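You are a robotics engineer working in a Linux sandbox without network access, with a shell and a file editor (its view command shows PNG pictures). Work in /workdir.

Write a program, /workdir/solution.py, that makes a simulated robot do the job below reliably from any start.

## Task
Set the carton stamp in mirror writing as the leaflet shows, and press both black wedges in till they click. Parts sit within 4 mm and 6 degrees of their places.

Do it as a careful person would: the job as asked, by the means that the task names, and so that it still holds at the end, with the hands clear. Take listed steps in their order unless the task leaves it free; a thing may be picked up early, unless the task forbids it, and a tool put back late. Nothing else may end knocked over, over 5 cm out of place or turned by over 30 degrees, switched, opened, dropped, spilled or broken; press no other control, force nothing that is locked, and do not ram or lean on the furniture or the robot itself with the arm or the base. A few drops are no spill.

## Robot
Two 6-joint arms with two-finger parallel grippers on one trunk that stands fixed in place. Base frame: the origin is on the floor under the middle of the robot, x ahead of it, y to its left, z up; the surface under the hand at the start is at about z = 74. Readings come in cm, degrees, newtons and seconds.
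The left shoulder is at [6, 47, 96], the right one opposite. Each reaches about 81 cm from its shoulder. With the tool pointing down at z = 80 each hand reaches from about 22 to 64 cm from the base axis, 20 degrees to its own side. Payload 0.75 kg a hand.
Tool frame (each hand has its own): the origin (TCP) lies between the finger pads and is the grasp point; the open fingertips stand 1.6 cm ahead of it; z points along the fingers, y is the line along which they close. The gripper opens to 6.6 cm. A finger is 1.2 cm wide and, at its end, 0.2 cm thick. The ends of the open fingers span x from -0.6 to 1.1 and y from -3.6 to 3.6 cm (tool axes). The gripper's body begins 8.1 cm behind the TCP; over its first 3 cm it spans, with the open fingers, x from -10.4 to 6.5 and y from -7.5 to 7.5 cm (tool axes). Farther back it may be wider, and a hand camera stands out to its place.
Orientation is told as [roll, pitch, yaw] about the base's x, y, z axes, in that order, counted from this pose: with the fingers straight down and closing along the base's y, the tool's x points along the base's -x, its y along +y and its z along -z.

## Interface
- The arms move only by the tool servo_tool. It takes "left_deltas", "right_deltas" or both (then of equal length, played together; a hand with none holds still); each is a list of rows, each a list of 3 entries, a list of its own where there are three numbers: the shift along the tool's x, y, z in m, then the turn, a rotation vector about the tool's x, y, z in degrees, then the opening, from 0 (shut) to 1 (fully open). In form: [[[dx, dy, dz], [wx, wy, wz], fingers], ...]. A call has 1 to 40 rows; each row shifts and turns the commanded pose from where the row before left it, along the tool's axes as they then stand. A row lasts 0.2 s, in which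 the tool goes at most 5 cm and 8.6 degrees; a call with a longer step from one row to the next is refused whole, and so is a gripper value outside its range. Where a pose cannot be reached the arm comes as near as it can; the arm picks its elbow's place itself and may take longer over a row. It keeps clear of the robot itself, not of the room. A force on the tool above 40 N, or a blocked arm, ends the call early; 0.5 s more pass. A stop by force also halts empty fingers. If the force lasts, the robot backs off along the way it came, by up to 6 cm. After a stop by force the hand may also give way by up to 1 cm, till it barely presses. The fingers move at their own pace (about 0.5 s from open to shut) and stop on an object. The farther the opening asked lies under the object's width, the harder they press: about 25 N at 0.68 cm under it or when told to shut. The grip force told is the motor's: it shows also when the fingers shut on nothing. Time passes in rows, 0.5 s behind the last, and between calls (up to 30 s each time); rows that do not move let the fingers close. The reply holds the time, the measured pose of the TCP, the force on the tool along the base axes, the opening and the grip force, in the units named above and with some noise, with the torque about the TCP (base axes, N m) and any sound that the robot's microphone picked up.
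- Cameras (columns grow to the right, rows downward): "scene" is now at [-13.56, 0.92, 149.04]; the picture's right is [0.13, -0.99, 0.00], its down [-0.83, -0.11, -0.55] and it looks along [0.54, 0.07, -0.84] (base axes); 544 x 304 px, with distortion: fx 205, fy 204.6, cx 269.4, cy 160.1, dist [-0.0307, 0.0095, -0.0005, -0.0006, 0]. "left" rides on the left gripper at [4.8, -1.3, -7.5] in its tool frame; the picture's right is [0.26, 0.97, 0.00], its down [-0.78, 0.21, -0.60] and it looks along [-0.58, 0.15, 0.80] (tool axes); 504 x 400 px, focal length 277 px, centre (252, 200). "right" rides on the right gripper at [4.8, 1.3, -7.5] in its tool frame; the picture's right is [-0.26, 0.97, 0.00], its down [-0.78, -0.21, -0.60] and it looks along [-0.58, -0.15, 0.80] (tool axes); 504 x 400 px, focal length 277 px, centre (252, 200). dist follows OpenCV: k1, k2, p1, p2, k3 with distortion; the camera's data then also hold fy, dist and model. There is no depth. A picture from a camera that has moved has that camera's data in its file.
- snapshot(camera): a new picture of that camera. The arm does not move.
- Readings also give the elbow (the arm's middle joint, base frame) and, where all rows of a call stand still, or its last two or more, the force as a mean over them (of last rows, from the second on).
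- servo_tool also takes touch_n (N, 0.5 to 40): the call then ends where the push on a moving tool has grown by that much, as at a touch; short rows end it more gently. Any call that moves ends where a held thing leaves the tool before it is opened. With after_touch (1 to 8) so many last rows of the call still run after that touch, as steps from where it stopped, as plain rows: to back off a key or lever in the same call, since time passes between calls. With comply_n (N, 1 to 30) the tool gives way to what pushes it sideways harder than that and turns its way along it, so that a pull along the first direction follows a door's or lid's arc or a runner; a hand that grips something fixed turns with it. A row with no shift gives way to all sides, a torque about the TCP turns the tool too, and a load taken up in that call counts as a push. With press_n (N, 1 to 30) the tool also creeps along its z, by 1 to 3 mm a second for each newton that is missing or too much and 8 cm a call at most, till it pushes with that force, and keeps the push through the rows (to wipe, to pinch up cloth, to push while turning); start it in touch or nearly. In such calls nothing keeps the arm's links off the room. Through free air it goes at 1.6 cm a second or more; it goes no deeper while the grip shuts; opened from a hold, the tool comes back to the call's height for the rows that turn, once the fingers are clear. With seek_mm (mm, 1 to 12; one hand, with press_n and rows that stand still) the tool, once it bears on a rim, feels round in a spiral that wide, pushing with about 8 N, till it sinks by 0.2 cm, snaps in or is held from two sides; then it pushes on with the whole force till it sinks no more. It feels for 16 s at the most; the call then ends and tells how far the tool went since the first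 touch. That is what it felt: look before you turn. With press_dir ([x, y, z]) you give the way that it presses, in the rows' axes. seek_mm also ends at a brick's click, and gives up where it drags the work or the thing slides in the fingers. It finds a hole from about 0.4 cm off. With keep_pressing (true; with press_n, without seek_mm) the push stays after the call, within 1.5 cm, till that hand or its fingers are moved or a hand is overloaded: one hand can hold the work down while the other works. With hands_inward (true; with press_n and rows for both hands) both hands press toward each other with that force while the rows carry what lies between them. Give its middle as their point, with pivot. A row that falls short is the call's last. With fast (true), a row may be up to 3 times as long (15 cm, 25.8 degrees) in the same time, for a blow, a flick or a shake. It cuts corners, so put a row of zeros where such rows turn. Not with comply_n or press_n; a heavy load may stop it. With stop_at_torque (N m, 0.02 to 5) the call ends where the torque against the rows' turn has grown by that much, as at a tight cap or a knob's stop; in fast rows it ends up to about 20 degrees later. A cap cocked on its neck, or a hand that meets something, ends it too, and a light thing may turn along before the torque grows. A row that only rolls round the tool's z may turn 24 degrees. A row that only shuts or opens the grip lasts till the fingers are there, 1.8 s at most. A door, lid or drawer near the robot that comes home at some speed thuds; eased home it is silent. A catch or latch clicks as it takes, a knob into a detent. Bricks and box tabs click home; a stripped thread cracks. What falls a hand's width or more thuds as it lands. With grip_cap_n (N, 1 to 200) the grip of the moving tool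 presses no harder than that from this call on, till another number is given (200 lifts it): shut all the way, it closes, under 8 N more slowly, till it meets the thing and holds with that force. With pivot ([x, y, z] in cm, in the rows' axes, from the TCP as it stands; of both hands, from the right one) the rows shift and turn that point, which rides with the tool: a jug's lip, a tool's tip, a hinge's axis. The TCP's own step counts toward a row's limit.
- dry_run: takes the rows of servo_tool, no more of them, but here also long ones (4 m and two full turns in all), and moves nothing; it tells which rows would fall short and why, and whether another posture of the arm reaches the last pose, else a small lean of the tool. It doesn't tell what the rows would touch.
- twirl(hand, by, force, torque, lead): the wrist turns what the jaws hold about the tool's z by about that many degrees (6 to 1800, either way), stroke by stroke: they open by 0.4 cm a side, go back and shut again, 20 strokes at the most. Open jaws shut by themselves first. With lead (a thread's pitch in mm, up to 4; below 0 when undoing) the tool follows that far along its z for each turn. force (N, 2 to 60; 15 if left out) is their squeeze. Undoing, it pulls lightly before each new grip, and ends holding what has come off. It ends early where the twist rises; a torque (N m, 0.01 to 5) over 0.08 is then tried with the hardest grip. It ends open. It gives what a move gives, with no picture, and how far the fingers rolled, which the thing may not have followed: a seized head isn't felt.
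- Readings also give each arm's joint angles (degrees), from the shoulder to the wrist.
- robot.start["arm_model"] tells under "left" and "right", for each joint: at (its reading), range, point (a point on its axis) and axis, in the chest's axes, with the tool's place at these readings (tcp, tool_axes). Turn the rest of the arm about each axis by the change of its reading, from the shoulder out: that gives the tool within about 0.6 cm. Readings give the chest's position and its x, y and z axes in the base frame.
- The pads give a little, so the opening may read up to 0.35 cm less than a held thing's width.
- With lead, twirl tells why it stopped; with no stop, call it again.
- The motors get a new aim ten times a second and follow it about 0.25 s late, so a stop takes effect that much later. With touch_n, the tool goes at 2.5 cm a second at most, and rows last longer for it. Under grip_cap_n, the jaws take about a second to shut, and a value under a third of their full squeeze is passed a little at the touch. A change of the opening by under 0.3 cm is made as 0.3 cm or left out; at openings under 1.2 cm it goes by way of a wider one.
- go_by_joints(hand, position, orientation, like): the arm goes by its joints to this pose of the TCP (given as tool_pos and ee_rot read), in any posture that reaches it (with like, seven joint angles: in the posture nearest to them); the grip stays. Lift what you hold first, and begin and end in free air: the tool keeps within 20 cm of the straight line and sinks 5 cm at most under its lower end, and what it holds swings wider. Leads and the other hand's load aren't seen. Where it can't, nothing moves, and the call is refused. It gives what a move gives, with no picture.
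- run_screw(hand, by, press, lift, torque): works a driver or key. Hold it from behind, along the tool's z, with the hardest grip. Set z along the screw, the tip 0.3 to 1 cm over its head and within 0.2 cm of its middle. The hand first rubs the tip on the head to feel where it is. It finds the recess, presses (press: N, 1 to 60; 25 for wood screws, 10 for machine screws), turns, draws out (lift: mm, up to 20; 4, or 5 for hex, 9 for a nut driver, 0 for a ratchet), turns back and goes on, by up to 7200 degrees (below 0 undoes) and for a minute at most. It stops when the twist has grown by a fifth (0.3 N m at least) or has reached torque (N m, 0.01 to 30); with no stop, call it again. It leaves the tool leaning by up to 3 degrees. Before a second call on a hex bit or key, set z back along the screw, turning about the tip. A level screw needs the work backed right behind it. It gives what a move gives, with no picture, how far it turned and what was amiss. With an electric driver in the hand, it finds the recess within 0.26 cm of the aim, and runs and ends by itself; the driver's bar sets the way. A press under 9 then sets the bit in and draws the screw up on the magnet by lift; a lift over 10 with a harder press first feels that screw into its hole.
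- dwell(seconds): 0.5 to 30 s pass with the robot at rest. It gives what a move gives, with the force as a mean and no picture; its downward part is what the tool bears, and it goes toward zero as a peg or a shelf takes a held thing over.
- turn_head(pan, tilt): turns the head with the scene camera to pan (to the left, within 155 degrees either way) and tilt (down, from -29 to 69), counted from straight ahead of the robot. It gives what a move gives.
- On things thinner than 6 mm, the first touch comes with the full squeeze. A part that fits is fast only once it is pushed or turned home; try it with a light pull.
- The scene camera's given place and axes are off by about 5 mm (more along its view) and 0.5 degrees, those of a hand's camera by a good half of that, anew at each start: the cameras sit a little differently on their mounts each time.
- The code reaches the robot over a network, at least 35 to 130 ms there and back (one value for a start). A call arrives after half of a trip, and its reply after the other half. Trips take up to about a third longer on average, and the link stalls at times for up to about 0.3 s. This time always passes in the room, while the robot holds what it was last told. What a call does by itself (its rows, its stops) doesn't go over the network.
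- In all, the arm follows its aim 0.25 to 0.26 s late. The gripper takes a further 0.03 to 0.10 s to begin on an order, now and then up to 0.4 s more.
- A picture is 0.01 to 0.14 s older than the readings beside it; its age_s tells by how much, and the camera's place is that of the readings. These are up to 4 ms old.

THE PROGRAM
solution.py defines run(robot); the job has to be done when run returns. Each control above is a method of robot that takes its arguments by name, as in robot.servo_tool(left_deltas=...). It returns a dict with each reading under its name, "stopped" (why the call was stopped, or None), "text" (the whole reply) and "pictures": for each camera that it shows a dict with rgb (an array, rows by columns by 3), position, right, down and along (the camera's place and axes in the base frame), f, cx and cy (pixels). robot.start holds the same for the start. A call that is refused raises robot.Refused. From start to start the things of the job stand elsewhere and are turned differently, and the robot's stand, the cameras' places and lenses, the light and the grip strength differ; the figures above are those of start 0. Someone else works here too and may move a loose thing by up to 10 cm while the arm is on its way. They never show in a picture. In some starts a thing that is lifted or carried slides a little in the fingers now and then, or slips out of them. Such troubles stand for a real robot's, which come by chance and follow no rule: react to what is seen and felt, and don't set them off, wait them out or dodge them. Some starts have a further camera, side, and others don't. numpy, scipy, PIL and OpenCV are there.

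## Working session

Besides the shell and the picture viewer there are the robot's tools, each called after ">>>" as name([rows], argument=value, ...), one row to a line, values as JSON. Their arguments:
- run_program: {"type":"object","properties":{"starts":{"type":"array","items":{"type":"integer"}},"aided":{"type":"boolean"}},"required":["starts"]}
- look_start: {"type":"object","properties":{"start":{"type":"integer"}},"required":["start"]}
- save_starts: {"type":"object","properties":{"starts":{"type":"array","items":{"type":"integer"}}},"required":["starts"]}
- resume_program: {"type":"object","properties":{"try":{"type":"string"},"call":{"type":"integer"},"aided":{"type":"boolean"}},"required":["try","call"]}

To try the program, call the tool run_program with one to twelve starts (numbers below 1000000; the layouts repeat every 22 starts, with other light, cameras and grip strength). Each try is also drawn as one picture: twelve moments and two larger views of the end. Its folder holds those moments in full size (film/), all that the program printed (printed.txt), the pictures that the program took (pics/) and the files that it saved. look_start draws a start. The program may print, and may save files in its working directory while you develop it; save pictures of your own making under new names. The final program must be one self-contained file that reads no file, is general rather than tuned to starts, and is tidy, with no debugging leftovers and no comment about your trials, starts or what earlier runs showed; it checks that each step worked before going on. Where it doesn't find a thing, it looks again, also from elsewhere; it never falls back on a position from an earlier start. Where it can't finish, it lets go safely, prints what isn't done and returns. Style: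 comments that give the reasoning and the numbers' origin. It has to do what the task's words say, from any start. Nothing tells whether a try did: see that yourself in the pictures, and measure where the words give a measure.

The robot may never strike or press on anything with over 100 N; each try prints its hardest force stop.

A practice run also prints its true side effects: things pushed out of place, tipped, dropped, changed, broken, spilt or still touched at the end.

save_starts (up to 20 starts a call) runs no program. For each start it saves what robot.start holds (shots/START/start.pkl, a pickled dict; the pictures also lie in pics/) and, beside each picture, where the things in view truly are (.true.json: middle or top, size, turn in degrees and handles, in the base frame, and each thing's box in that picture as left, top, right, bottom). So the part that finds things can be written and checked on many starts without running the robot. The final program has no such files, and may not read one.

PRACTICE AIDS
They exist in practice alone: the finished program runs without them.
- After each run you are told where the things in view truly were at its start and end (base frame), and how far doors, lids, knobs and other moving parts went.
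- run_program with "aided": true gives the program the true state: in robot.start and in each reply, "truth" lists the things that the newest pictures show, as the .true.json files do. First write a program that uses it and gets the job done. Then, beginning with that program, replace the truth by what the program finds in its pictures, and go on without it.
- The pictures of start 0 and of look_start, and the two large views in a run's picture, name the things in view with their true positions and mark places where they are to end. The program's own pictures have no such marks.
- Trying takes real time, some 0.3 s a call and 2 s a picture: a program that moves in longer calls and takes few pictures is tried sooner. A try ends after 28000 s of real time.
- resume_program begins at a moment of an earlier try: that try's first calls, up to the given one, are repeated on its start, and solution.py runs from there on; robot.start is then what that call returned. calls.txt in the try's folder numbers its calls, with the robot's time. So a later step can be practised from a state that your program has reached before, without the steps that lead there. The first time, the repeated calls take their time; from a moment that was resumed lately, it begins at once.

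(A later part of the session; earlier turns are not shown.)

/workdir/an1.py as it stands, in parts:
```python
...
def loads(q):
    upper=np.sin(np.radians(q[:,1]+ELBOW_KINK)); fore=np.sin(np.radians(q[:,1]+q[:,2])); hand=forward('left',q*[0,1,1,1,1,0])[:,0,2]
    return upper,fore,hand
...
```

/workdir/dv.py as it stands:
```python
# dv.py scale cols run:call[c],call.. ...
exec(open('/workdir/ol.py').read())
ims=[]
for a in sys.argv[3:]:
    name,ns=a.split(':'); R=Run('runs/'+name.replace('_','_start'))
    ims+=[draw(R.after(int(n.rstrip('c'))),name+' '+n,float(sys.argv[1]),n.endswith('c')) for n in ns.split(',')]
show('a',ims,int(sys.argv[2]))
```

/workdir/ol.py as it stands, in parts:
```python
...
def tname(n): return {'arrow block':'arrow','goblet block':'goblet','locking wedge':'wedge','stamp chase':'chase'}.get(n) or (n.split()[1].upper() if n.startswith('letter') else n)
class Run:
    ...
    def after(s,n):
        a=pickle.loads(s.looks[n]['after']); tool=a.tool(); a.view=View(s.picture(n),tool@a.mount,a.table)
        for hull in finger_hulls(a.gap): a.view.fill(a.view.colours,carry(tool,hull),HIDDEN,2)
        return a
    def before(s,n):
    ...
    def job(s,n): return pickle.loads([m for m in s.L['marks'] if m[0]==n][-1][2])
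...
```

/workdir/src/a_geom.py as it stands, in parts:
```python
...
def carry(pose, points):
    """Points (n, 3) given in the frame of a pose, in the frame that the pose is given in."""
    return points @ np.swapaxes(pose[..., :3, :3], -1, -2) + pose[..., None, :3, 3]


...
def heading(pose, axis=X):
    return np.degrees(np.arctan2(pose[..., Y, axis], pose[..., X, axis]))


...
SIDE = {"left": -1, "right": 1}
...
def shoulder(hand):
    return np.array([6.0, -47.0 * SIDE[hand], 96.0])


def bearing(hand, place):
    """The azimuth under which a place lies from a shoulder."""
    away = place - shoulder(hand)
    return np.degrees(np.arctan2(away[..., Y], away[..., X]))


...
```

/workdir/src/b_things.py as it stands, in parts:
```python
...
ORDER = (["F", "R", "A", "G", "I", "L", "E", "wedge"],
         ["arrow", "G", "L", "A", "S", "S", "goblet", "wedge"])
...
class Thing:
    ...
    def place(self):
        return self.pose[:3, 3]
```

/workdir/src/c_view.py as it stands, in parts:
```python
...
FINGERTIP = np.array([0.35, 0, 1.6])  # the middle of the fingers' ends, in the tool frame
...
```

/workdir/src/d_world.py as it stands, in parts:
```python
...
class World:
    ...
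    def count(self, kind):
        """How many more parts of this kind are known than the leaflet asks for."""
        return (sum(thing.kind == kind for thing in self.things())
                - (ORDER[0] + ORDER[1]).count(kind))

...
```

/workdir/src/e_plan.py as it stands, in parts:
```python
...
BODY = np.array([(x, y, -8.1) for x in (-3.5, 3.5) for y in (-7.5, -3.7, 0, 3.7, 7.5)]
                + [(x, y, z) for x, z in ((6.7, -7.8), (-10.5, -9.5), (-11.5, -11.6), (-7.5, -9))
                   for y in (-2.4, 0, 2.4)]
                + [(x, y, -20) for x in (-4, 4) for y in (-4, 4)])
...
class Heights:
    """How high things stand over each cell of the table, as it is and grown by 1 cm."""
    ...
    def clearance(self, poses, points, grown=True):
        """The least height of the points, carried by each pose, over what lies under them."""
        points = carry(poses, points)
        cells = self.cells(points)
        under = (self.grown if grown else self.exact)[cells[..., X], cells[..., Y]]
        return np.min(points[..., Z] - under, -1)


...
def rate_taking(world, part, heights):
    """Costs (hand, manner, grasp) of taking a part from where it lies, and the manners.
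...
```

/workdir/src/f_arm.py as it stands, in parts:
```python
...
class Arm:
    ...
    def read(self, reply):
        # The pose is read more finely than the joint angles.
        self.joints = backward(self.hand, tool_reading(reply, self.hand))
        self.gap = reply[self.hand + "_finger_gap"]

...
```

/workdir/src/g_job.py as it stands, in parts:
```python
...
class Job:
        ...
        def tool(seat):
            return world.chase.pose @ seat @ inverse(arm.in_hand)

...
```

>>> run_program(starts=[8,9,10,17,4,12,11], aided=true)

```text
start 8: the program ran to its end; ended at 859 s after 405 calls; force stops 0; side effects: none; picture: runs/016_start8/film.png
truly, at the start (base frame, cm): letter f block middle [50.4, 23.7, 75.2], turned -170.0 degrees; letter r block middle [36.7, 11.6, 75.2], turned -103.0 degrees; letter a block middle [26.5, -26.6, 75.2], turned -77.0 degrees; letter g block middle [54.3, -15.5, 75.2], turned 97.0 degrees; letter i block middle [40.2, 27.4, 75.2], turned -100.0 degrees; letter l block middle [28.5, 26.7, 75.2], turned 167.0 degrees; letter e block middle [61.4, -15.1, 75.2], turned 109.0 degrees; arrow block middle [66.0, 17.6, 75.2], turned -87.0 degrees; letter g block middle [57.0, 35.8, 75.2], turned 147.0 degrees; letter l block middle [50.0, 32.2, 75.2], turned 122.0 degrees; letter a block middle [37.8, -2.6, 75.2], turned -159.0 degrees; letter s block middle [67.3, 8.6, 75.2], turned -165.0 degrees; letter s block middle [50.0, -22.6, 75.2], turned -21.0 degrees; goblet block middle [49.4, -38.9, 75.2], turned -135.0 degrees; locking wedge middle [67.2, -6.9, 75.1], turned 161.0 degrees; locking wedge middle [60.1, -35.7, 75.1], turned 24.0 degrees
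truly, at the end (base frame, cm): letter f block middle [57.3, -3.8, 76.6], turned -90.0 degrees; letter r block middle [57.3, -1.2, 76.6], turned -90.0 degrees; letter a block middle [50.7, 3.6, 76.6], turned -90.0 degrees; letter g block middle [50.7, -1.7, 76.6], turned -90.0 degrees; letter i block middle [57.3, 7.1, 76.6], turned 90.0 degrees; letter l block middle [50.7, 0.9, 76.6], turned -90.0 degrees; letter e block middle [57.3, 11.4, 76.6], turned -89.0 degrees; arrow block middle [50.7, -4.1, 76.6], turned -90.0 degrees; letter g block middle [57.3, 4.9, 76.6], turned -90.0 degrees; letter l block middle [57.3, 8.9, 76.6], turned -90.0 degrees; letter a block middle [57.3, 1.8, 76.6], turned -90.0 degrees; letter s block middle [50.7, 9.3, 76.6], turned -90.0 degrees; letter s block middle [50.7, 6.6, 76.6], turned -90.0 degrees; goblet block middle [50.7, 11.6, 76.6], turned -90.0 degrees; locking wedge middle [50.7, 13.9, 77.0], turned 90.0 degrees; locking wedge middle [57.3, 13.9, 77.0], turned 90.0 degrees
faults 0 []
calls 405 looks 92 t 858.8 cpu 47 MB 273

start 9: the program ran to its end; ended at 810 s after 372 calls; force stops 0; side effects: none; picture: runs/016_start9/film.png
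truly, at the start (base frame, cm): letter f block middle [45.7, 24.1, 75.2], turned -130.0 degrees; letter r block middle [52.7, 28.1, 75.2], turned 138.0 degrees; letter a block middle [69.2, -15.4, 75.2], turned -160.0 degrees; letter g block middle [63.3, -22.0, 75.2], turned 36.0 degrees; letter i block middle [43.2, 12.9, 75.2], turned 90.0 degrees; letter l block middle [34.2, -0.5, 75.2], turned 157.0 degrees; letter e block middle [55.9, -35.7, 75.2], turned 122.0 degrees; arrow block middle [39.8, 2.1, 75.2], turned -2.0 degrees; letter g block middle [52.1, 14.5, 75.2], turned 14.0 degrees; letter l block middle [57.6, 21.9, 75.2], turned 90.0 degrees; letter a block middle [37.5, -28.8, 75.2], turned -39.0 degrees; letter s block middle [68.2, -8.3, 75.2], turned -165.0 degrees; letter s block middle [55.6, -27.4, 75.2], turned 85.0 degrees; goblet block middle [37.3, -6.9, 75.2], turned 160.0 degrees; locking wedge middle [46.2, -51.6, 75.1], turned 76.0 degrees; locking wedge middle [33.2, -14.2, 75.1], turned 16.0 degrees
truly, at the end (base frame, cm): letter f block middle [57.3, -13.8, 76.6], turned -90.0 degrees; letter r block middle [57.3, -11.2, 76.6], turned -90.0 degrees; letter a block middle [50.7, -6.4, 76.6], turned -90.0 degrees; letter g block middle [50.7, -11.7, 76.6], turned -90.0 degrees; letter i block middle [57.3, -2.9, 76.6], turned 90.0 degrees; letter l block middle [57.3, -1.1, 76.6], turned -90.0 degrees; letter e block middle [57.3, 1.3, 76.6], turned -90.0 degrees; arrow block middle [50.7, -14.1, 76.6], turned -90.0 degrees; letter g block middle [57.3, -5.1, 76.6], turned -90.0 degrees; letter l block middle [50.7, -9.1, 76.6], turned -90.0 degrees; letter a block middle [57.3, -8.2, 76.6], turned -90.0 degrees; letter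 s block middle [66.4, -2.8, 75.2], turned -166.0 degrees; letter s block middle [50.7, -3.4, 76.6], turned -90.0 degrees; goblet block middle [37.3, -6.9, 75.2], turned 160.0 degrees; locking wedge middle [57.3, 3.9, 77.0], turned 91.0 degrees; locking wedge middle [33.2, -14.2, 75.1], turned 16.0 degrees
Stopped: no grip was found for the 'S'
faults 3 ["the 'S' of the near row is not set", "the 'goblet' of the near row is not set"]
calls 372 looks 84 t 810.4 cpu 71 MB 463

start 10: the program ran to its end; ended at 931 s after 451 calls; force stops 0; side effects: none; picture: runs/016_start10/film.png
truly, at the start (base frame, cm): letter f block middle [46.3, 26.8, 75.2], turned -149.0 degrees; letter r block middle [44.3, 12.3, 75.2], turned 63.0 degrees; letter a block middle [42.7, -21.3, 75.2], turned 7.0 degrees; letter g block middle [58.7, -32.1, 75.2], turned 163.0 degrees; letter i block middle [41.4, -9.6, 75.2], turned 154.0 degrees; letter l block middle [65.6, -12.9, 75.2], turned -115.0 degrees; letter e block middle [63.8, -22.2, 75.2], turned 104.0 degrees; arrow block middle [37.7, 16.4, 75.2], turned -167.0 degrees; letter g block middle [65.9, 11.7, 75.2], turned -133.0 degrees; letter l block middle [51.9, 30.4, 75.2], turned 2.0 degrees; letter a block middle [74.5, -23.6, 75.2], turned 36.0 degrees; letter s block middle [38.1, 34.5, 75.2], turned 133.0 degrees; letter s block middle [35.9, -29.5, 75.2], turned -106.0 degrees; goblet block middle [26.7, -27.6, 75.2], turned -127.0 degrees; locking wedge middle [55.0, -21.6, 75.1], turned -126.0 degrees; locking wedge middle [43.7, -27.9, 75.1], turned 113.0 degrees
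truly, at the end (base frame, cm): letter f block middle [57.3, -13.8, 76.6], turned -90.0 degrees; letter r block middle [57.3, -11.2, 76.6], turned -90.0 degrees; letter a block middle [57.3, -8.2, 76.6], turned -90.0 degrees; letter g block middle [50.7, -11.7, 76.6], turned -90.0 degrees; letter i block middle [57.3, -2.9, 76.6], turned 90.0 degrees; letter l block middle [50.7, -9.1, 76.6], turned -90.0 degrees; letter e block middle [57.3, 1.3, 76.6], turned -90.0 degrees; arrow block middle [50.7, -14.1, 76.6], turned -90.0 degrees; letter g block middle [57.3, -5.1, 76.6], turned -90.0 degrees; letter l block middle [57.3, -1.1, 76.6], turned -90.0 degrees; letter a block middle [50.7, -6.4, 76.6], turned -90.0 degrees; letter s block middle [50.7, -3.4, 76.6], turned -90.0 degrees; letter s block middle [50.7, -0.7, 76.6], turned 90.0 degrees; goblet block middle [50.7, 1.6, 76.6], turned -90.0 degrees; locking wedge middle [50.7, 3.9, 77.0], turned 90.0 degrees; locking wedge middle [57.3, 3.9, 77.0], turned 89.0 degrees
faults 0 []
calls 451 looks 99 t 930.6 cpu 50 MB 272

start 17: the program ran to its end; ended at 1046 s after 517 calls; force stops 0; side effects: none; picture: runs/016_start17/film.png
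truly, at the start (base frame, cm): letter f block middle [54.9, 27.7, 75.2], turned 180.0 degrees; letter r block middle [44.2, 13.0, 75.2], turned -149.0 degrees; letter a block middle [24.5, -29.3, 75.2], turned -17.0 degrees; letter g block middle [41.9, -19.9, 75.2], turned 127.0 degrees; letter i block middle [36.4, 14.8, 75.2], turned -34.0 degrees; letter l block middle [56.9, 11.7, 75.2], turned -13.0 degrees; letter e block middle [51.9, -22.0, 75.2], turned 169.0 degrees; arrow block middle [56.8, 42.8, 75.2], turned 70.0 degrees; letter g block middle [60.9, 23.2, 75.2], turned 164.0 degrees; letter l block middle [38.7, -3.2, 75.2], turned 21.0 degrees; letter a block middle [75.5, -24.5, 75.2], turned -178.0 degrees; letter s block middle [47.1, 23.2, 75.2], turned -69.0 degrees; letter s block middle [62.6, -31.9, 75.2], turned 15.0 degrees; goblet block middle [53.2, -29.1, 75.2], turned -168.0 degrees; locking wedge middle [42.4, -34.5, 75.1], turned 72.0 degrees; locking wedge middle [41.0, 5.9, 75.1], turned -71.0 degrees
truly, at the end (base frame, cm): letter f block middle [57.3, -13.8, 76.6], turned -90.0 degrees; letter r block middle [57.3, -11.2, 76.6], turned -90.0 degrees; letter a block middle [57.3, -8.2, 76.6], turned -90.0 degrees; letter g block middle [57.3, -5.1, 76.6], turned -90.0 degrees; letter i block middle [57.3, -2.9, 76.6], turned 90.0 degrees; letter l block middle [50.7, -9.1, 76.6], turned -90.0 degrees; letter e block middle [57.3, 1.3, 76.6], turned -90.0 degrees; arrow block middle [50.7, -14.1, 76.6], turned -90.0 degrees; letter g block middle [50.7, -11.7, 76.6], turned -90.0 degrees; letter l block middle [57.3, -1.1, 76.6], turned -90.0 degrees; letter a block middle [50.7, -6.4, 76.6], turned -90.0 degrees; letter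 s block middle [50.7, -3.4, 76.6], turned 90.0 degrees; letter s block middle [50.7, -0.7, 76.6], turned -90.0 degrees; goblet block middle [50.7, 1.6, 76.6], turned -90.0 degrees; locking wedge middle [50.7, 3.9, 77.0], turned 90.0 degrees; locking wedge middle [57.3, 3.9, 77.0], turned 90.0 degrees
faults 0 []
calls 517 looks 117 t 1045.6 cpu 57 MB 273

start 4: the program ran to its end; ended at 880 s after 419 calls; force stops 0; side effects: none; picture: runs/016_start4/film.png
truly, at the start (base frame, cm): letter f block middle [67.2, 34.6, 75.2], turned -105.0 degrees; letter r block middle [50.3, 29.0, 75.2], turned -165.0 degrees; letter a block middle [67.2, -10.6, 75.2], turned -169.0 degrees; letter g block middle [40.6, -30.3, 75.2], turned -63.0 degrees; letter i block middle [37.8, 45.0, 75.2], turned 46.0 degrees; letter l block middle [31.3, 17.6, 75.2], turned -11.0 degrees; letter e block middle [41.8, -7.1, 75.2], turned 165.0 degrees; arrow block middle [40.5, 10.4, 75.2], turned -37.0 degrees; letter g block middle [28.6, 27.8, 75.2], turned -60.0 degrees; letter l block middle [47.8, 22.9, 75.2], turned 113.0 degrees; letter a block middle [52.8, -12.1, 75.2], turned -23.0 degrees; letter s block middle [54.8, 35.8, 75.2], turned 166.0 degrees; letter s block middle [65.7, -20.8, 75.2], turned 180.0 degrees; goblet block middle [58.6, -31.6, 75.2], turned -50.0 degrees; locking wedge middle [32.0, 2.2, 75.1], turned 49.0 degrees; locking wedge middle [45.6, -13.3, 75.1], turned -166.0 degrees
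truly, at the end (base frame, cm): letter f block middle [57.3, -3.8, 76.6], turned -90.0 degrees; letter r block middle [57.3, -1.2, 76.6], turned -90.0 degrees; letter a block middle [50.7, 3.6, 76.6], turned -90.0 degrees; letter g block middle [50.7, -1.7, 76.6], turned -90.0 degrees; letter i block middle [57.3, 7.1, 76.6], turned -90.0 degrees; letter l block middle [50.7, 0.9, 76.6], turned -90.0 degrees; letter e block middle [57.3, 11.3, 76.6], turned -90.0 degrees; arrow block middle [50.7, -4.1, 76.6], turned -90.0 degrees; letter g block middle [57.3, 4.9, 76.6], turned -90.0 degrees; letter l block middle [57.3, 8.9, 76.6], turned -90.0 degrees; letter a block middle [57.3, 1.8, 76.6], turned -90.0 degrees; letter s block middle [50.7, 6.6, 76.6], turned 90.0 degrees; letter s block middle [50.7, 9.3, 76.6], turned 90.0 degrees; goblet block middle [50.7, 11.6, 76.6], turned -90.0 degrees; locking wedge middle [57.3, 13.9, 77.0], turned 90.0 degrees; locking wedge middle [50.7, 13.9, 77.0], turned 90.0 degrees
faults 0 []
calls 419 looks 101 t 879.6 cpu 48 MB 273

start 12: the program ran to its end; ended at 839 s after 403 calls; force stops 0; side effects: none; picture: runs/016_start12/film.png
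truly, at the start (base frame, cm): letter f block middle [57.2, 36.0, 75.2], turned 88.0 degrees; letter r block middle [43.0, 21.0, 75.2], turned -92.0 degrees; letter a block middle [36.3, -25.9, 75.2], turned -120.0 degrees; letter g block middle [47.1, -41.2, 75.2], turned 39.0 degrees; letter i block middle [50.7, 25.5, 75.2], turned -150.0 degrees; letter l block middle [57.3, 27.1, 75.2], turned -73.0 degrees; letter e block middle [39.8, -18.9, 75.2], turned 160.0 degrees; arrow block middle [38.9, 3.3, 75.2], turned -132.0 degrees; letter g block middle [43.9, 38.9, 75.2], turned 141.0 degrees; letter l block middle [34.8, 20.1, 75.2], turned -152.0 degrees; letter a block middle [41.6, -4.1, 75.2], turned 56.0 degrees; letter s block middle [35.8, 9.8, 75.2], turned 88.0 degrees; letter s block middle [56.1, -34.8, 75.2], turned 70.0 degrees; goblet block middle [55.6, -22.4, 75.2], turned 151.0 degrees; locking wedge middle [37.7, -10.4, 75.1], turned 94.0 degrees; locking wedge middle [67.0, 16.1, 75.1], turned -2.0 degrees
truly, at the end (base frame, cm): letter f block middle [57.3, -3.8, 76.6], turned -90.0 degrees; letter r block middle [57.3, -1.2, 76.6], turned -90.0 degrees; letter a block middle [57.3, 1.8, 76.6], turned -90.0 degrees; letter g block middle [50.7, -1.7, 76.6], turned -90.0 degrees; letter i block middle [57.3, 7.1, 76.6], turned -90.0 degrees; letter l block middle [57.3, 8.9, 76.6], turned -90.0 degrees; letter e block middle [57.3, 11.3, 76.6], turned -90.0 degrees; arrow block middle [50.7, -4.1, 76.6], turned -90.0 degrees; letter g block middle [57.3, 4.9, 76.6], turned -90.0 degrees; letter l block middle [50.7, 0.9, 76.6], turned -90.0 degrees; letter a block middle [50.7, 3.6, 76.6], turned -90.0 degrees; letter s block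 middle [50.7, 6.6, 76.6], turned -90.0 degrees; letter s block middle [50.7, 9.3, 76.6], turned -90.0 degrees; goblet block middle [50.7, 11.6, 76.6], turned -90.0 degrees; locking wedge middle [50.7, 13.9, 77.0], turned 90.0 degrees; locking wedge middle [57.3, 13.9, 77.0], turned 90.0 degrees
faults 0 []
calls 403 looks 91 t 838.5 cpu 45 MB 272

start 11: the program ran to its end; ended at 856 s after 416 calls; force stops 0; side effects: none; picture: runs/016_start11/film.png
truly, at the start (base frame, cm): letter f block middle [30.1, 24.6, 75.2], turned -75.0 degrees; letter r block middle [62.9, 28.0, 75.2], turned 69.0 degrees; letter a block middle [60.7, -29.4, 75.2], turned 101.0 degrees; letter g block middle [45.4, -28.0, 75.2], turned -53.0 degrees; letter i block middle [66.5, 8.9, 75.2], turned 7.0 degrees; letter l block middle [43.5, 26.0, 75.2], turned 51.0 degrees; letter e block middle [42.2, -2.7, 75.2], turned -121.0 degrees; arrow block middle [67.0, -14.3, 75.2], turned -167.0 degrees; letter g block middle [55.1, 16.0, 75.2], turned -147.0 degrees; letter l block middle [53.0, 26.6, 75.2], turned -12.0 degrees; letter a block middle [33.8, -5.1, 75.2], turned -119.0 degrees; letter s block middle [48.2, 33.8, 75.2], turned -66.0 degrees; letter s block middle [43.8, -18.2, 75.2], turned -9.0 degrees; goblet block middle [66.4, -23.7, 75.2], turned 92.0 degrees; locking wedge middle [41.4, -42.1, 75.1], turned 33.0 degrees; locking wedge middle [35.2, 6.1, 75.1], turned -71.0 degrees
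truly, at the end (base frame, cm): letter f block middle [57.3, -13.8, 76.6], turned -90.0 degrees; letter r block middle [57.3, -11.2, 76.6], turned -90.0 degrees; letter a block middle [50.7, -6.4, 76.6], turned -90.0 degrees; letter g block middle [50.7, -11.7, 76.6], turned -90.0 degrees; letter i block middle [57.3, -2.9, 76.6], turned 90.0 degrees; letter l block middle [50.7, -9.1, 76.6], turned -90.0 degrees; letter e block middle [57.3, 1.3, 76.6], turned -90.0 degrees; arrow block middle [50.7, -14.1, 76.6], turned -90.0 degrees; letter g block middle [57.3, -5.1, 76.6], turned -90.0 degrees; letter l block middle [57.3, -1.1, 76.6], turned -90.0 degrees; letter a block middle [57.3, -8.2, 76.6], turned -90.0 degrees; letter s block middle [50.7, -3.4, 76.6], turned -90.0 degrees; letter s block middle [50.7, -0.7, 76.6], turned -90.0 degrees; goblet block middle [50.7, 1.6, 76.6], turned -90.0 degrees; locking wedge middle [50.7, 3.9, 77.0], turned 90.0 degrees; locking wedge middle [57.3, 3.9, 77.0], turned 90.0 degrees
faults 0 []
calls 416 looks 95 t 856.0 cpu 46 MB 272
```

```bash
cd /workdir; python lg.py 016_start9 0 60 | cut -c1-2500; for s in 9 8 10 17 4 12 11; do python lg.py 016_start$s | grep -v " lower 2 " | cut -c1-150; done
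```

```text
0 SURVEY / 3 look l S G F we | 1.6s / 6 ORIENT [1.32 0.15] / 6 look r S G we G go / 8 look r G E A A / 10 look r R ar L / 12 look r we go E A S / 14 look r S A / 16 look r G E S we / 19 look l G R L I / 19 PICK S [68.4 -8.8 75.2] right w4.0 sk20 cost 10.7 q[30. 69. 40. 10. 26. -6.] goal [34. 14. 75.2] / 22 FORGET S [68.42 -8.8 75.25] / 22 look r A S / 22 pick -> False / 22 PICK F [45.7 23.4 75.2] left w2.4 sk0 cost 2.1 q[ 27. 29. 123. 126. 12. 40.] goal None / 25 look l F R I / 27 grip 2.31 / 28 LOAD 0 / 30 look l F S / 34 trim 3 [ 0.17 -0.01 0.46] / 36 lower 6 [ 0.03 -0.18 -0.01] / 37 look l F / 39 BLOCK_HOME 0 / 43 look l F G A / 43 PICK R [53.1 27.8 75.2] left w2.8 sk0 cost 1.3 q[10. 62. 53. 28. 88. 50.] goal None / 45 look l R L / 47 grip 2.69 / 48 LOAD 0 / 50 look l R F S / 52 lower 2 [-0.03 0.08 0.08] / 53 look l R F / 55 BLOCK_HOME 0 / 59 look l F R G A A / 59 PICK A [ 37.7 -29.4 75.3] right w3.2 sk0 cost 2.6 q[ 33. 42. 90. -5. 75. -10.] goal [35. 10. 75.2]
016_start9 loads 2224222222223
6 ORIENT [1.32 0.15] <survey >
19 askew S sk20
22 FORGET S [68.42 -8.8 75.25] <pick S>
36 lower 6 [ 0.03 -0.18 -0.01] <load F>
109 lower 5 [-0.05 -0.17 0.28] <load G> +116 +271
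179 lower 4 [ 0. -0.21 0.21] <load E>
219 heard: snap <wedge_home wedge>
242 lower 3 [-0.14 -0.25 0.26] <load arrow>
369 STUCK no grip was found for the 'S' <block_home S>
016_start8 loads 2222222222222222
6 ORIENT [2.23 1.12] <survey >
103 UPSET the jaws have not met the part as planned <pick L>
106 FORGET L [49.94 32.46 75.25] <pick L>
189 heard: snap <wedge_home wedge> +400
201 lower 3 [-0.1 -0.22 0.22] <load arrow>
312 askew S sk20
367 askew wedge sk20
016_start10 loads 22222221322222222
6 ORIENT [0.7 1.74] <survey >
84 lower 3 [-0.01 -0.17 -0.07] <load A> +333
103 lower 3 [-0.07 -0.22 0.1 ] <load G> +275
201 UPSET the part does not go into the channel <load wedge>
223 lower 3 [ 0.05 -0.06 -0.11] <load wedge> +435
233 heard: snap <wedge_home wedge> +446
246 lower 4 [-0.07 -0.21 0.07] <load arrow>
282 askew L sk10
407 lower 3 [-0.02 -0. 0.11] <load goblet>
016_start17 loads 5233252011222622222
6 ORIENT [ 3.16 -0.52] <survey >
27 off F*[ 1.1 0.4 -0. ] <load F> +29 +33 +36 +40
32 lower 3 [ 0.23 -0.24 0.55] <load F> +39
53 off R*[ 1.1 0.4 -0.1] <load R> +57
56 lower 3 [-0.04 -0.21 -0.01] <load R>
71 off A*[ 1. 0.4 -0. ] <set_down A>
83 off A*[ 1. 0.4 -0.1] <load A> +85 +88 +393 +396
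113 off G*[ 1.1 0.4 -0.1] <load G> +115 +119 +317 +320
118 lower 3 [-0.13 -0.17 0.05] <load G> +319
127 FORGET I [36.96 15.03 75.25] <pick I>
135 off I*[ 1.1 0.3 -0.1] <load I> +138
163 off L*[1. 0.5 0.2] <load L> +165 +169 +172 +178 +343 +359
168 lower 3 [-0.29 -0.38 0.3 ] <load L> +177 +347 +355 +363
192 off E*[ 1. 0.4 -0. ] <set_down E>
203 off E*[ 1.1 0.5 -0.1] <load E> +207
206 lower 3 [-0.02 -0.04 -0.01] <load E>
218 UPSET the part does not go into the channel <load wedge> +232
232 off wedge*[ 1. 0.7 -0. ] <load wedge> +248 +266 +269
252 UPSET out of reach <load wedge>
279 heard: snap <wedge_home wedge> +512
291 off arrow*[1.1 0.3 0. ] <load arrow> +294
375 askew A sk3
409 off S*[ 1.1 0.3 -0. ] <load S> +412 +438 +441
426 off S*[1.2 0.2 0.1] <set_down S>
455 off goblet*[1.1 0.3 0.3] <set_down goblet>
466 off goblet*[1.1 0.2 0. ] <load goblet> +471
470 lower 4 [-0.15 -0.23 0.01] <load goblet>
016_start4 loads 2222222222222223
6 ORIENT [-2.43 2.03] <survey >
43 lower 3 [-0.08 -0.12 0.18] <load F>
116 lower 3 [ 0.03 -0.01 0.04] <load G> +254
155 lower 3 [-0. -0.22 0.12] <load L> +270
214 heard: snap <wedge_home wedge> +414
226 lower 3 [-0.11 -0.29 0.12] <load arrow>
398 off wedge*[ 0.5 -1. -1.1] <load wedge> +400
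016_start12 loads 2222222422222222
6 ORIENT [-2.07 0.71] <survey >
6 FORGET R [43.87 21.6 75.25] <survey >
34 lower 3 [-0.05 0.07 0.05] <load F>
80 lower 3 [-0.06 -0.13 0.04] <load A> +284
98 lower 4 [-0.02 -0.15 0.17] <load G> +240
116 lower 4 [-0.04 -0.16 0.01] <load I>
133 lower 3 [-0.02 -0.04 0.13] <load L> +257
198 heard: snap <wedge_home wedge> +398
211 lower 3 [-0.13 -0.05 0.07] <load arrow>
301 lower 3 [-0.15 0.02 0.01] <load S> +330
359 lower 3 [-0.15 -0.09 0.02] <load goblet>
016_start11 loads 2222222222222222
3 off arrow[-1.3 -2.1 0. ] G[-0.7 -1.8 0. ] L[-0.5 -1.9 0.1] <survey >
21 FORGET F [30.17 24.9 75.25] <pick F>
69 lower 3 [ 0.05 -0.15 0.03] <load R>
118 askew I sk30
138 lower 3 [ 0.02 -0.13 0.12] <load I>
171 lower 3 [ 0.09 -0.09 0.05] <load E>
189 lower 3 [0.1 0.09 0.01] <load wedge> +400
200 heard: snap <wedge_home wedge> +411
```

```bash
cd /workdir && cat ld.py | head -30; python lg.py 016_start17 20 45 | cut -c1-900; python lg.py 016_start17 205 280 | cut -c1-2600;  python lg.py 016_start10 185 225 | cut -c1-1500
```

```text
# ld.py run [from to]: held part over the chase: truth v estimate
exec(open('/workdir/ol.py').read())
R=Run(sys.argv[1]); lo,hi=map(int,sys.argv[2:4])
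for n,l in R.looks.items():
    if not lo<=n<=hi: continue
    a=pickle.loads(l['after']); W=a.world; p=W.held
    if p is None or not W.over_chase(p.place,0): continue
    T=[x for x in l['truth'] if tname(x['name'])==p.kind]; x=min(T,key=lambda x:np.linalg.norm(x['centre']-p.place)); c=np.array(x['centre'])
    cy=5*round(W.chase.place[1]/5); loc=W.in_chase(p); rx=ROW_X[int(loc[0,3]<0)]
    e=between(shift(*loc[:3,3])@turn(Z,-90+180*(loc[0,1]<0)),loc)
    b=pickle.loads(l['before'])
    print(n,p.kind,'true',c-[54+rx,cy,75.2],x['yaw'],x['tilt'],'est',loc[:3,3]-[rx,0,0],e[3:].round(1),'head %.1f'%heading(W.chase.pose),'dih',between(b.in_hand,a.in_hand).round(1)[[0,2,4]])
21 look l S F G / 24 grip 2.29 / 25 LOAD 0 / 27 look l F | F*[ 1.1 0.4 -0. ] / 29 look l F L | F*[ 1.1 0.4 -0.1] / 32 lower 3 [ 0.23 -0.24 0.55] / 33 look l F | F*[ 1.1 0.4 -0.1] / 36 look l F | F*[ 1. 0.3 -0. ] / 39 lower 3 [-0.09 -0.09 -0.05] / 40 look l F | F*[ 1.1 0.4 -0.1] / 42 BLOCK_HOME 0
206 lower 3 [-0.02 -0.04 -0.01] / 207 look l E G | E*[ 1. 0.4 -0.1] / 209 BLOCK_HOME 0 / 213 look l A G I L E A S / 213 PICK wedge [42.1 6.3 75.1] left w4.0 sk0 cost 3.8 q[ 41. 40. 106. 104. 24. -129.] goal None / 215 look l we / 217 grip 3.9 / 218 LOAD 0 / 218 UPSET the part does not go into the channel / 218 RECOVER / 219 grip 3.9 / 220 PUT_ASIDE / 220 SET_DOWN / 222 look l / 225 PICK wedge [36. 10. 75.1] left w4.0 sk0 cost 4.8 q[ 37. 62. 56. 32. 95. -137.] goal None / 227 look l we / 229 grip 3.9 / 230 LOAD 0 / 232 look l we I L L | wedge*[ 1. 0.7 -0. ] / 232 UPSET the part does not go into the channel / 232 RECOVER / 233 grip 3.9 / 234 PUT_ASIDE / 234 SET_DOWN / 236 look l we / 239 PICK wedge [37. 14. 75.1] left w4.0 sk0 cost 5.7 q[ 33. 59. 63. 30. 93. -142.] goal None / 241 look l we / 244 trim 2 [ 0.02 -0.04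 0.09] / 245 grip 3.9 / 246 LOAD 0 / 248 look l we I L L | wedge*[ 1. 0.4 -0.1] / 251 trim 2 [-0.01 0.02 -0.09] / 252 UPSET out of reach / 252 RECOVER / 253 grip 3.9 / 254 PUT_ASIDE / 254 SET_DOWN / 256 look l / 259 PICK wedge [35. 6. 75.1] left w4.0 sk0 cost 7.1 q[ 39. 58. 65. 40. 82. -128.] goal None / 261 look l we / 263 grip 3.9 / 264 LOAD 0 / 266 look l we I L L | wedge*[ 1.1 0.4 -0.1] / 268 lower 2 [ 0.05 0.16 -0.15] / 269 look l we L E L | wedge*[ 1.1 0.5 -0. ] / 271 WEDGE_HOME 0 / 273 look l L E we G / 274 grip 0.0 / 279 TEXT heard: snap
185 look r we G we / 187 grip 3.88 / 188 SET_DOWN / 190 look r we / 193 PICK wedge [36. 7. 75.1] left w4.0 sk0 cost 3.3 q[ 45. 35. 117. 116. 25. -142.] goal None / 196 look l we / 198 grip 3.88 / 199 LOAD 0 / 201 look l we I L / 201 UPSET the part does not go into the channel / 201 RECOVER / 202 grip 3.88 / 203 PUT_ASIDE / 203 SET_DOWN / 205 look l we / 208 PICK wedge [36. 7. 75.6] left w4.0 sk0 cost 2.8 q[ 70. 59. 62. -43. 84. -50.] goal None / 210 look l we / 214 trim 3 [ 0.04 -0.17 0.25] / 215 grip 3.9 / 216 LOAD 0 / 218 look l we I L / 220 look l we I L / 223 lower 3 [ 0.05 -0.06 -0.11] / 224 look l we L E
```

```bash
cd /workdir && python ld.py runs/016_start17 20 45; python ld.py runs/016_start17 160 180;  python ld.py runs/016_start17 340 366; python lg.py 016_start17 340 366 | cut -c1-900; python ld.py runs/016_start12 185 200; python ld.py runs/016_start4 395 412
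```

```text
27 F true [-0.47  5.9   4.1 ] -90.0 13 est [-0.44  5.91  4.08] [ -1.8 -12.2  -0.6] head 0.3 dih [-0.  -0.3  1. ]
29 F true [0.03 8.   4.2 ] -90.0 6 est [0.05 7.99 4.06] [-0.2 -5.7 -0. ] head 0.4 dih [-0. -0.  0.]
33 F true [0.33 7.6  2.3 ] -89.0 9 est [0.4  7.6  2.23] [ 8.  -5.7  1.4] head 0.4 dih [-0.   0.2  0.6]
36 F true [0.23 8.   4.2 ] -90.0 12 est [0.21 7.97 4.16] [  0.7 -12.1   0.2] head 0.4 dih [ 0. -0. -0.]
40 F true [0.03 7.7  1.7 ] -91.0 12 est [0.07 7.74 1.57] [  0.7 -12.1  -0.2] head 0.4 dih [-0.  0. -0.]
163 L true [0.23 8.   4.2 ] -89.0 6 est [0.19 8.08 4.38] [-5.4 -5.5  0.2] head 0.5 dih [-0.  -0.   0.5]
165 L true [0.23 8.   4.2 ] -89.0 5 est [0.16 8.   4.37] [ 0.4 -2.9  0.4] head 0.5 dih [-0.  -0.   0.1]
169 L true [-0.07  7.5   1.7 ] -90.0 8 est [-0.07  7.53  1.71] [ 7.5 -2.7  0. ] head 0.5 dih [ 0.  -0.1  0.4]
172 L true [0.13 7.9  4.1 ] -90.0 6 est [0.15 7.94 4.11] [-0.2 -6.  -0.1] head 0.5 dih [-0.  0.  0.]
178 L true [0.03 7.7  1.6 ] -90.0 7 est [0.03 7.66 1.58] [ 4.5 -5.5  0.1] head 0.5 dih [-0.   0.   0.4]
343 L true [0.27 6.   4.  ] -90.0 1 est [0.17 6.   4.17] [-3.5 -1.8 -0.1] head 0.6 dih [ 0.  -0.  -1.7]
348 L true [-0.03  5.7   1.6 ] -90.0 5 est [-0.18  5.66  1.8 ] [ 1.   0.  -0.3] head 0.6 dih [0.  0.  0.1]
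351 L true [0.27 6.2  3.7 ] -90.0 4 est [0.13 6.19 3.79] [ 0.5 -0.2  0. ] head 0.6 dih [-0. -0.  0.]
356 L true [-0.03  5.7   1.6 ] -90.0 6 est [-0.17  5.68  1.79] [ 1.  -0.4 -0.2] head 0.6 dih [0. 0. 0.]
359 L true [0.27 6.2  3.9 ] -90.0 5 est [0.18 6.21 4.04] [ 0.7 -0.1 -0.3] head 0.6 dih [-0.  0. -0.]
364 L true [-0.03  5.8   1.6 ] -90.0 3 est [-0.11  5.79  1.67] [ 0.3 -0.1 -0.2] head 0.6 dih [ 0.  -0.   0.1]
340 grip 2.15 / 341 LOAD 1 / 343 look l L A G I L E ar G | L*[1. 0.3 0.2] / 347 lower 4 [-0.32 -0.43 0.35] / 348 look l L G G / 351 look l L A G I L E G / 355 lower 4 [-0.3 -0.47 0.34] / 356 look l L G / 359 look l L A G I L E G | L*[1. 0.3 0.1] / 363 lower 4 [-0.24 -0.39 0.31] / 364 look l L G | L*[1. 0.3 0.1] / 366 BLOCK_HOME 1
187 wedge true [0.03 8.8  1.9 ] 90.0 1 est [0.07 9.16 1.84] [-0.1  2.7  0.2] head -1.0 dih [-0.1  0.1  2.9]
398 wedge true [0.27 9.   4.7 ] 90.0 0 est [0.34 8.53 3.64] [-0.2 -3.   0.3] head -0.9 dih [ 0.4 -0.9 -4. ]
400 wedge true [-0.03  9.2   5.9 ] 89.0 4 est [0.12 8.84 4.84] [ 0.1  0.3 -0.3] head -0.9 dih [-0.   0.   0.1]
404 wedge true [-0.13  9.2   2.7 ] 90.0 3 est [-0.07  8.87  1.61] [-0.3  0.1  0.1] head -0.9 dih [-0.  0.  0.]
```

```bash
cd /workdir && sed -i 's/^    for hull in finger_hulls(a.gap).*/&/; s/^        return a$/        if a.world.chase is not None: a.view.tell_chase(a.world.chase)\n        return a/' ol.py && python dv.py 0.8 3 016_4:398,398c,404 016_12:184,184c,187 2>&1 | tail -1; grep -h "look l we" runs/016_start12/log.txt | cut -c1-60 | sed -n 1,12p
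```

```text
KeyError: 184
  72   look l we ar S A | [lead 0.3 tilt 90 z-0 dyaw 179] 
 170   look l we | [lead 7.9 tilt 90 z0 dyaw 180] wedge[ 0.7
 177   look l we G I L A | wedge*[ 0.5 -0.8 -0.2] 
 180   look l we L | wedge*[ 0.5 -0.8 -0.1] 
 183   look l we G I L A | wedge*[ 0.6 -0.7 -0.1] 
 187   look l we L E | wedge*[ 0.6 -0.4 -0.1] 
 202   look l we A ar S | [lead 0.3 tilt 90 z-0 dyaw 179] 
 266   look l we A | [lead 6.7 tilt 90 z-0 dyaw 179] 
 380   look l we | [lead 1.3 tilt 0 z1 dyaw 179] 
```

```bash
cd /workdir && python dv.py 0.8 3 016_4:398,398c,404 016_12:183,183c,187 2>&1 | tail -1
```

```text
(no output)
```

View /workdir/v/a.png

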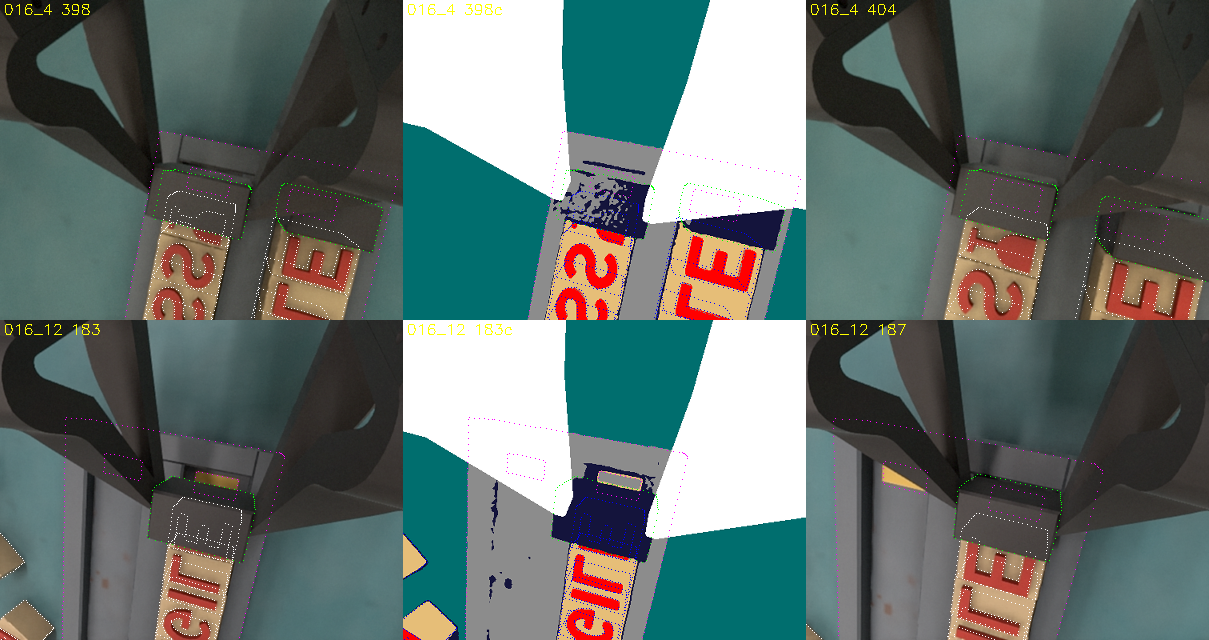

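```bash
cd /workdir && cat > an12.py <<'E'
exec(open('/workdir/ol.py').read())
R=Run('runs/016_start9'); J=R.job(22); W=J.world
S=[p for p in W.loose if p.kind=='S' and p.place[0]>60][0]; print(S.place,heading(S.pose),W.chase.place,[np.linalg.norm((S.place-shoulder(h))[:2]) for h in SIDE])
for f in (0,1): print(rate_taking(W,S,Heights(W,[S],f))[0].min((1,2)))
# all parts moved by someone so far
for d in sorted(glob.glob('runs/01[346]_*')):
    L=pickle.loads(zlib.decompress(open(d+'/log.pkl','rb').read())); first={}; 
    picks=[m[0] for m in L['marks'] if m[1]=='pick']
    prev=None
    for l in L['looks']:
        a=None
        for t in l['truth'] or []:
            k=t['name']; c=np.array(t['centre'])
            if c[2]>75.3 or 'chase' in k: continue
            first.setdefault(k,[])
            if not any(np.linalg.norm(c-o)<1 for o in first[k]):
                first[k].append(c)
                if len(first[k])>ORDER[0].count(tname(k))+ORDER[1].count(tname(k)) and not(25<c[0]<50.5 and abs(c[0]-round(c[0]))<2 and any(m[1]=='set_down' and 0<l['n']-m[0]<8 for m in L['marks'])):
                    print(d[5:],l['n'],tname(k),c[:2],'r',min(np.linalg.norm((c-shoulder(h))[:2]) for h in SIDE).round(1),'from',[o[:2].tolist() for o in first[k][:-1] if np.linalg.norm(o-c)<11])
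E
python an12.py 2>&1 | grep -v 'from \[\]' | cut -c1-150 | head -40
```

```text
[66.48 -3.16 75.25] -165.77455827954344 [54.23 -5.46 75.2 ] [np.float64(78.572314138186), np.float64(74.69674480712673)]
[inf inf]
[inf inf]
013_start0 21 F [33.5 13.6] r 43.3 from [[37.9, 18.8]]
014_start1 246 E [ 57.9 -26.4] r 55.8 from [[63.9, -21.1]]
014_start1 491 A [36.4 10.2] r 47.7 from [[41.2, 2.2], [38.3, 18.5]]
014_start15 705 A [40.6 17.4] r 45.5 from [[36.3, 10.3]]
014_start15 801 S [37.1  6.3] r 51.2 from [[35.8, 10.5]]
014_start9 420 S [36.  10.3] r 47.4 from [[34.6, 10.8]]
016_start10 325 A [35.7 10.4] r 47.1 from [[35.7, 7.3]]
016_start10 428 wedge [35.5 10.2] r 47.2 from [[35.6, 7.2]]
016_start11 21 F [24.7 17.5] r 34.9 from [[30.1, 24.6]]
016_start11 291 A [35.9 10.4] r 47.3 from [[35.9, 15.3]]
016_start12 72 A [33.3 -1.4] r 53.1 from [[41.6, -4.1]]
016_start17 127 I [28.1 15.8] r 38.2 from [[36.4, 14.8]]
016_start17 388 A [36.2  5.9] r 51.0 from [[31.1, 1.7]]
016_start4 192 wedge [34.9  3.4] r 52.3 from [[32.0, 2.2]]
016_start4 291 A [39.7 11.5] r 48.9 from [[40.9, 1.5]]
016_start4 393 wedge [35.7 10.3] r 47.2 from [[32.0, 2.2], [34.9, 3.4]]
016_start8 106 L [43.6 29.7] r 41.4 from [[50.0, 32.2]]
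016_start8 382 wedge [32.9  7.4] r 47.9 from [[31.9, 11.2]]
016_start9 22 S [66.4 -2.8] r 74.8 from [[68.2, -8.3]]
016_start9 263 G [36.2 10.4] r 47.5 from [[35.0, 10.0]]
016_start9 320 A [40.4  3.5] r 55.5 from [[35.0, 10.4]]
```

```bash
cd /workdir && cat > an13.py <<'E'
exec(open('/workdir/ol.py').read())
R=Run('runs/016_start9'); J=R.job(22); W=J.world
S=[p for p in W.loose if p.kind=='S' and p.place[0]>60][0]
print('errors',W.state[15:30])
# how far can a fingertip get along the line from the shoulder through the S, by joint sampling
rng=np.random.default_rng(0); N=400000
b=bearing('right',S.place)
q=np.c_[b+rng.uniform(-4,4,N),np.full(N,69.2),rng.uniform(25,60,N),rng.uniform(-90,90,N),rng.uniform(10,50,N),rng.uniform(-168,168,N)]
T=W.tool('right',q)
for f in (0,1):
  H=Heights(W,[S],f)
  for name,pt,z,level in (('grasp',FINGERTIP,75.8,0.15),('grasp25',FINGERTIP,75.8,0.42),('top shut',FINGERTIP,76.5,1),('top finger',FINGERTIP+[0,3.3,0],76.5,1)):
    p=carry(T,pt[None])[:,0]; ok=(abs(p[:,2]-z)<0.15)&(abs(bearing('right',p)-b)<1.5)&(abs(T[:,2,1])<level)
    k=np.flatnonzero(ok); k=k[H.clearance(T[k],BODY)>0.4]
    r=np.linalg.norm((p[k]-shoulder('right'))[:,:2],axis=1); i=np.argmax(r)
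    print(f,name,len(k),r[i].round(1),q[k[i]].round())
E
python an13.py
```

```text
errors [ 0.85 -0.54  0.57 -3.4   0.53 -2.86  0.41  0.11 -1.28 -0.11 -0.   -0.11  0.21  0.32 -0.21]
0 grasp 39 73.9 [ 33.  69.  43.  29.  21. -28.]
0 grasp25 134 74.6 [ 32.  69.  45.  36.  14. -16.]
0 top shut 352 75.1 [ 36.  69.  44. -14.  11.  28.]
0 top finger 418 75.6 [ 35.  69.  45. -31.  13.  54.]
1 grasp 20 72.5 [37. 69. 37. -6. 34. 17.]
1 grasp25 62 72.5 [37. 69. 37. -6. 34. 17.]
1 top shut 158 73.6 [ 35.  69.  38.   2.  29. 133.]
1 top finger 179 73.8 [ 36.  69.  37. -10.  26. -12.]
```

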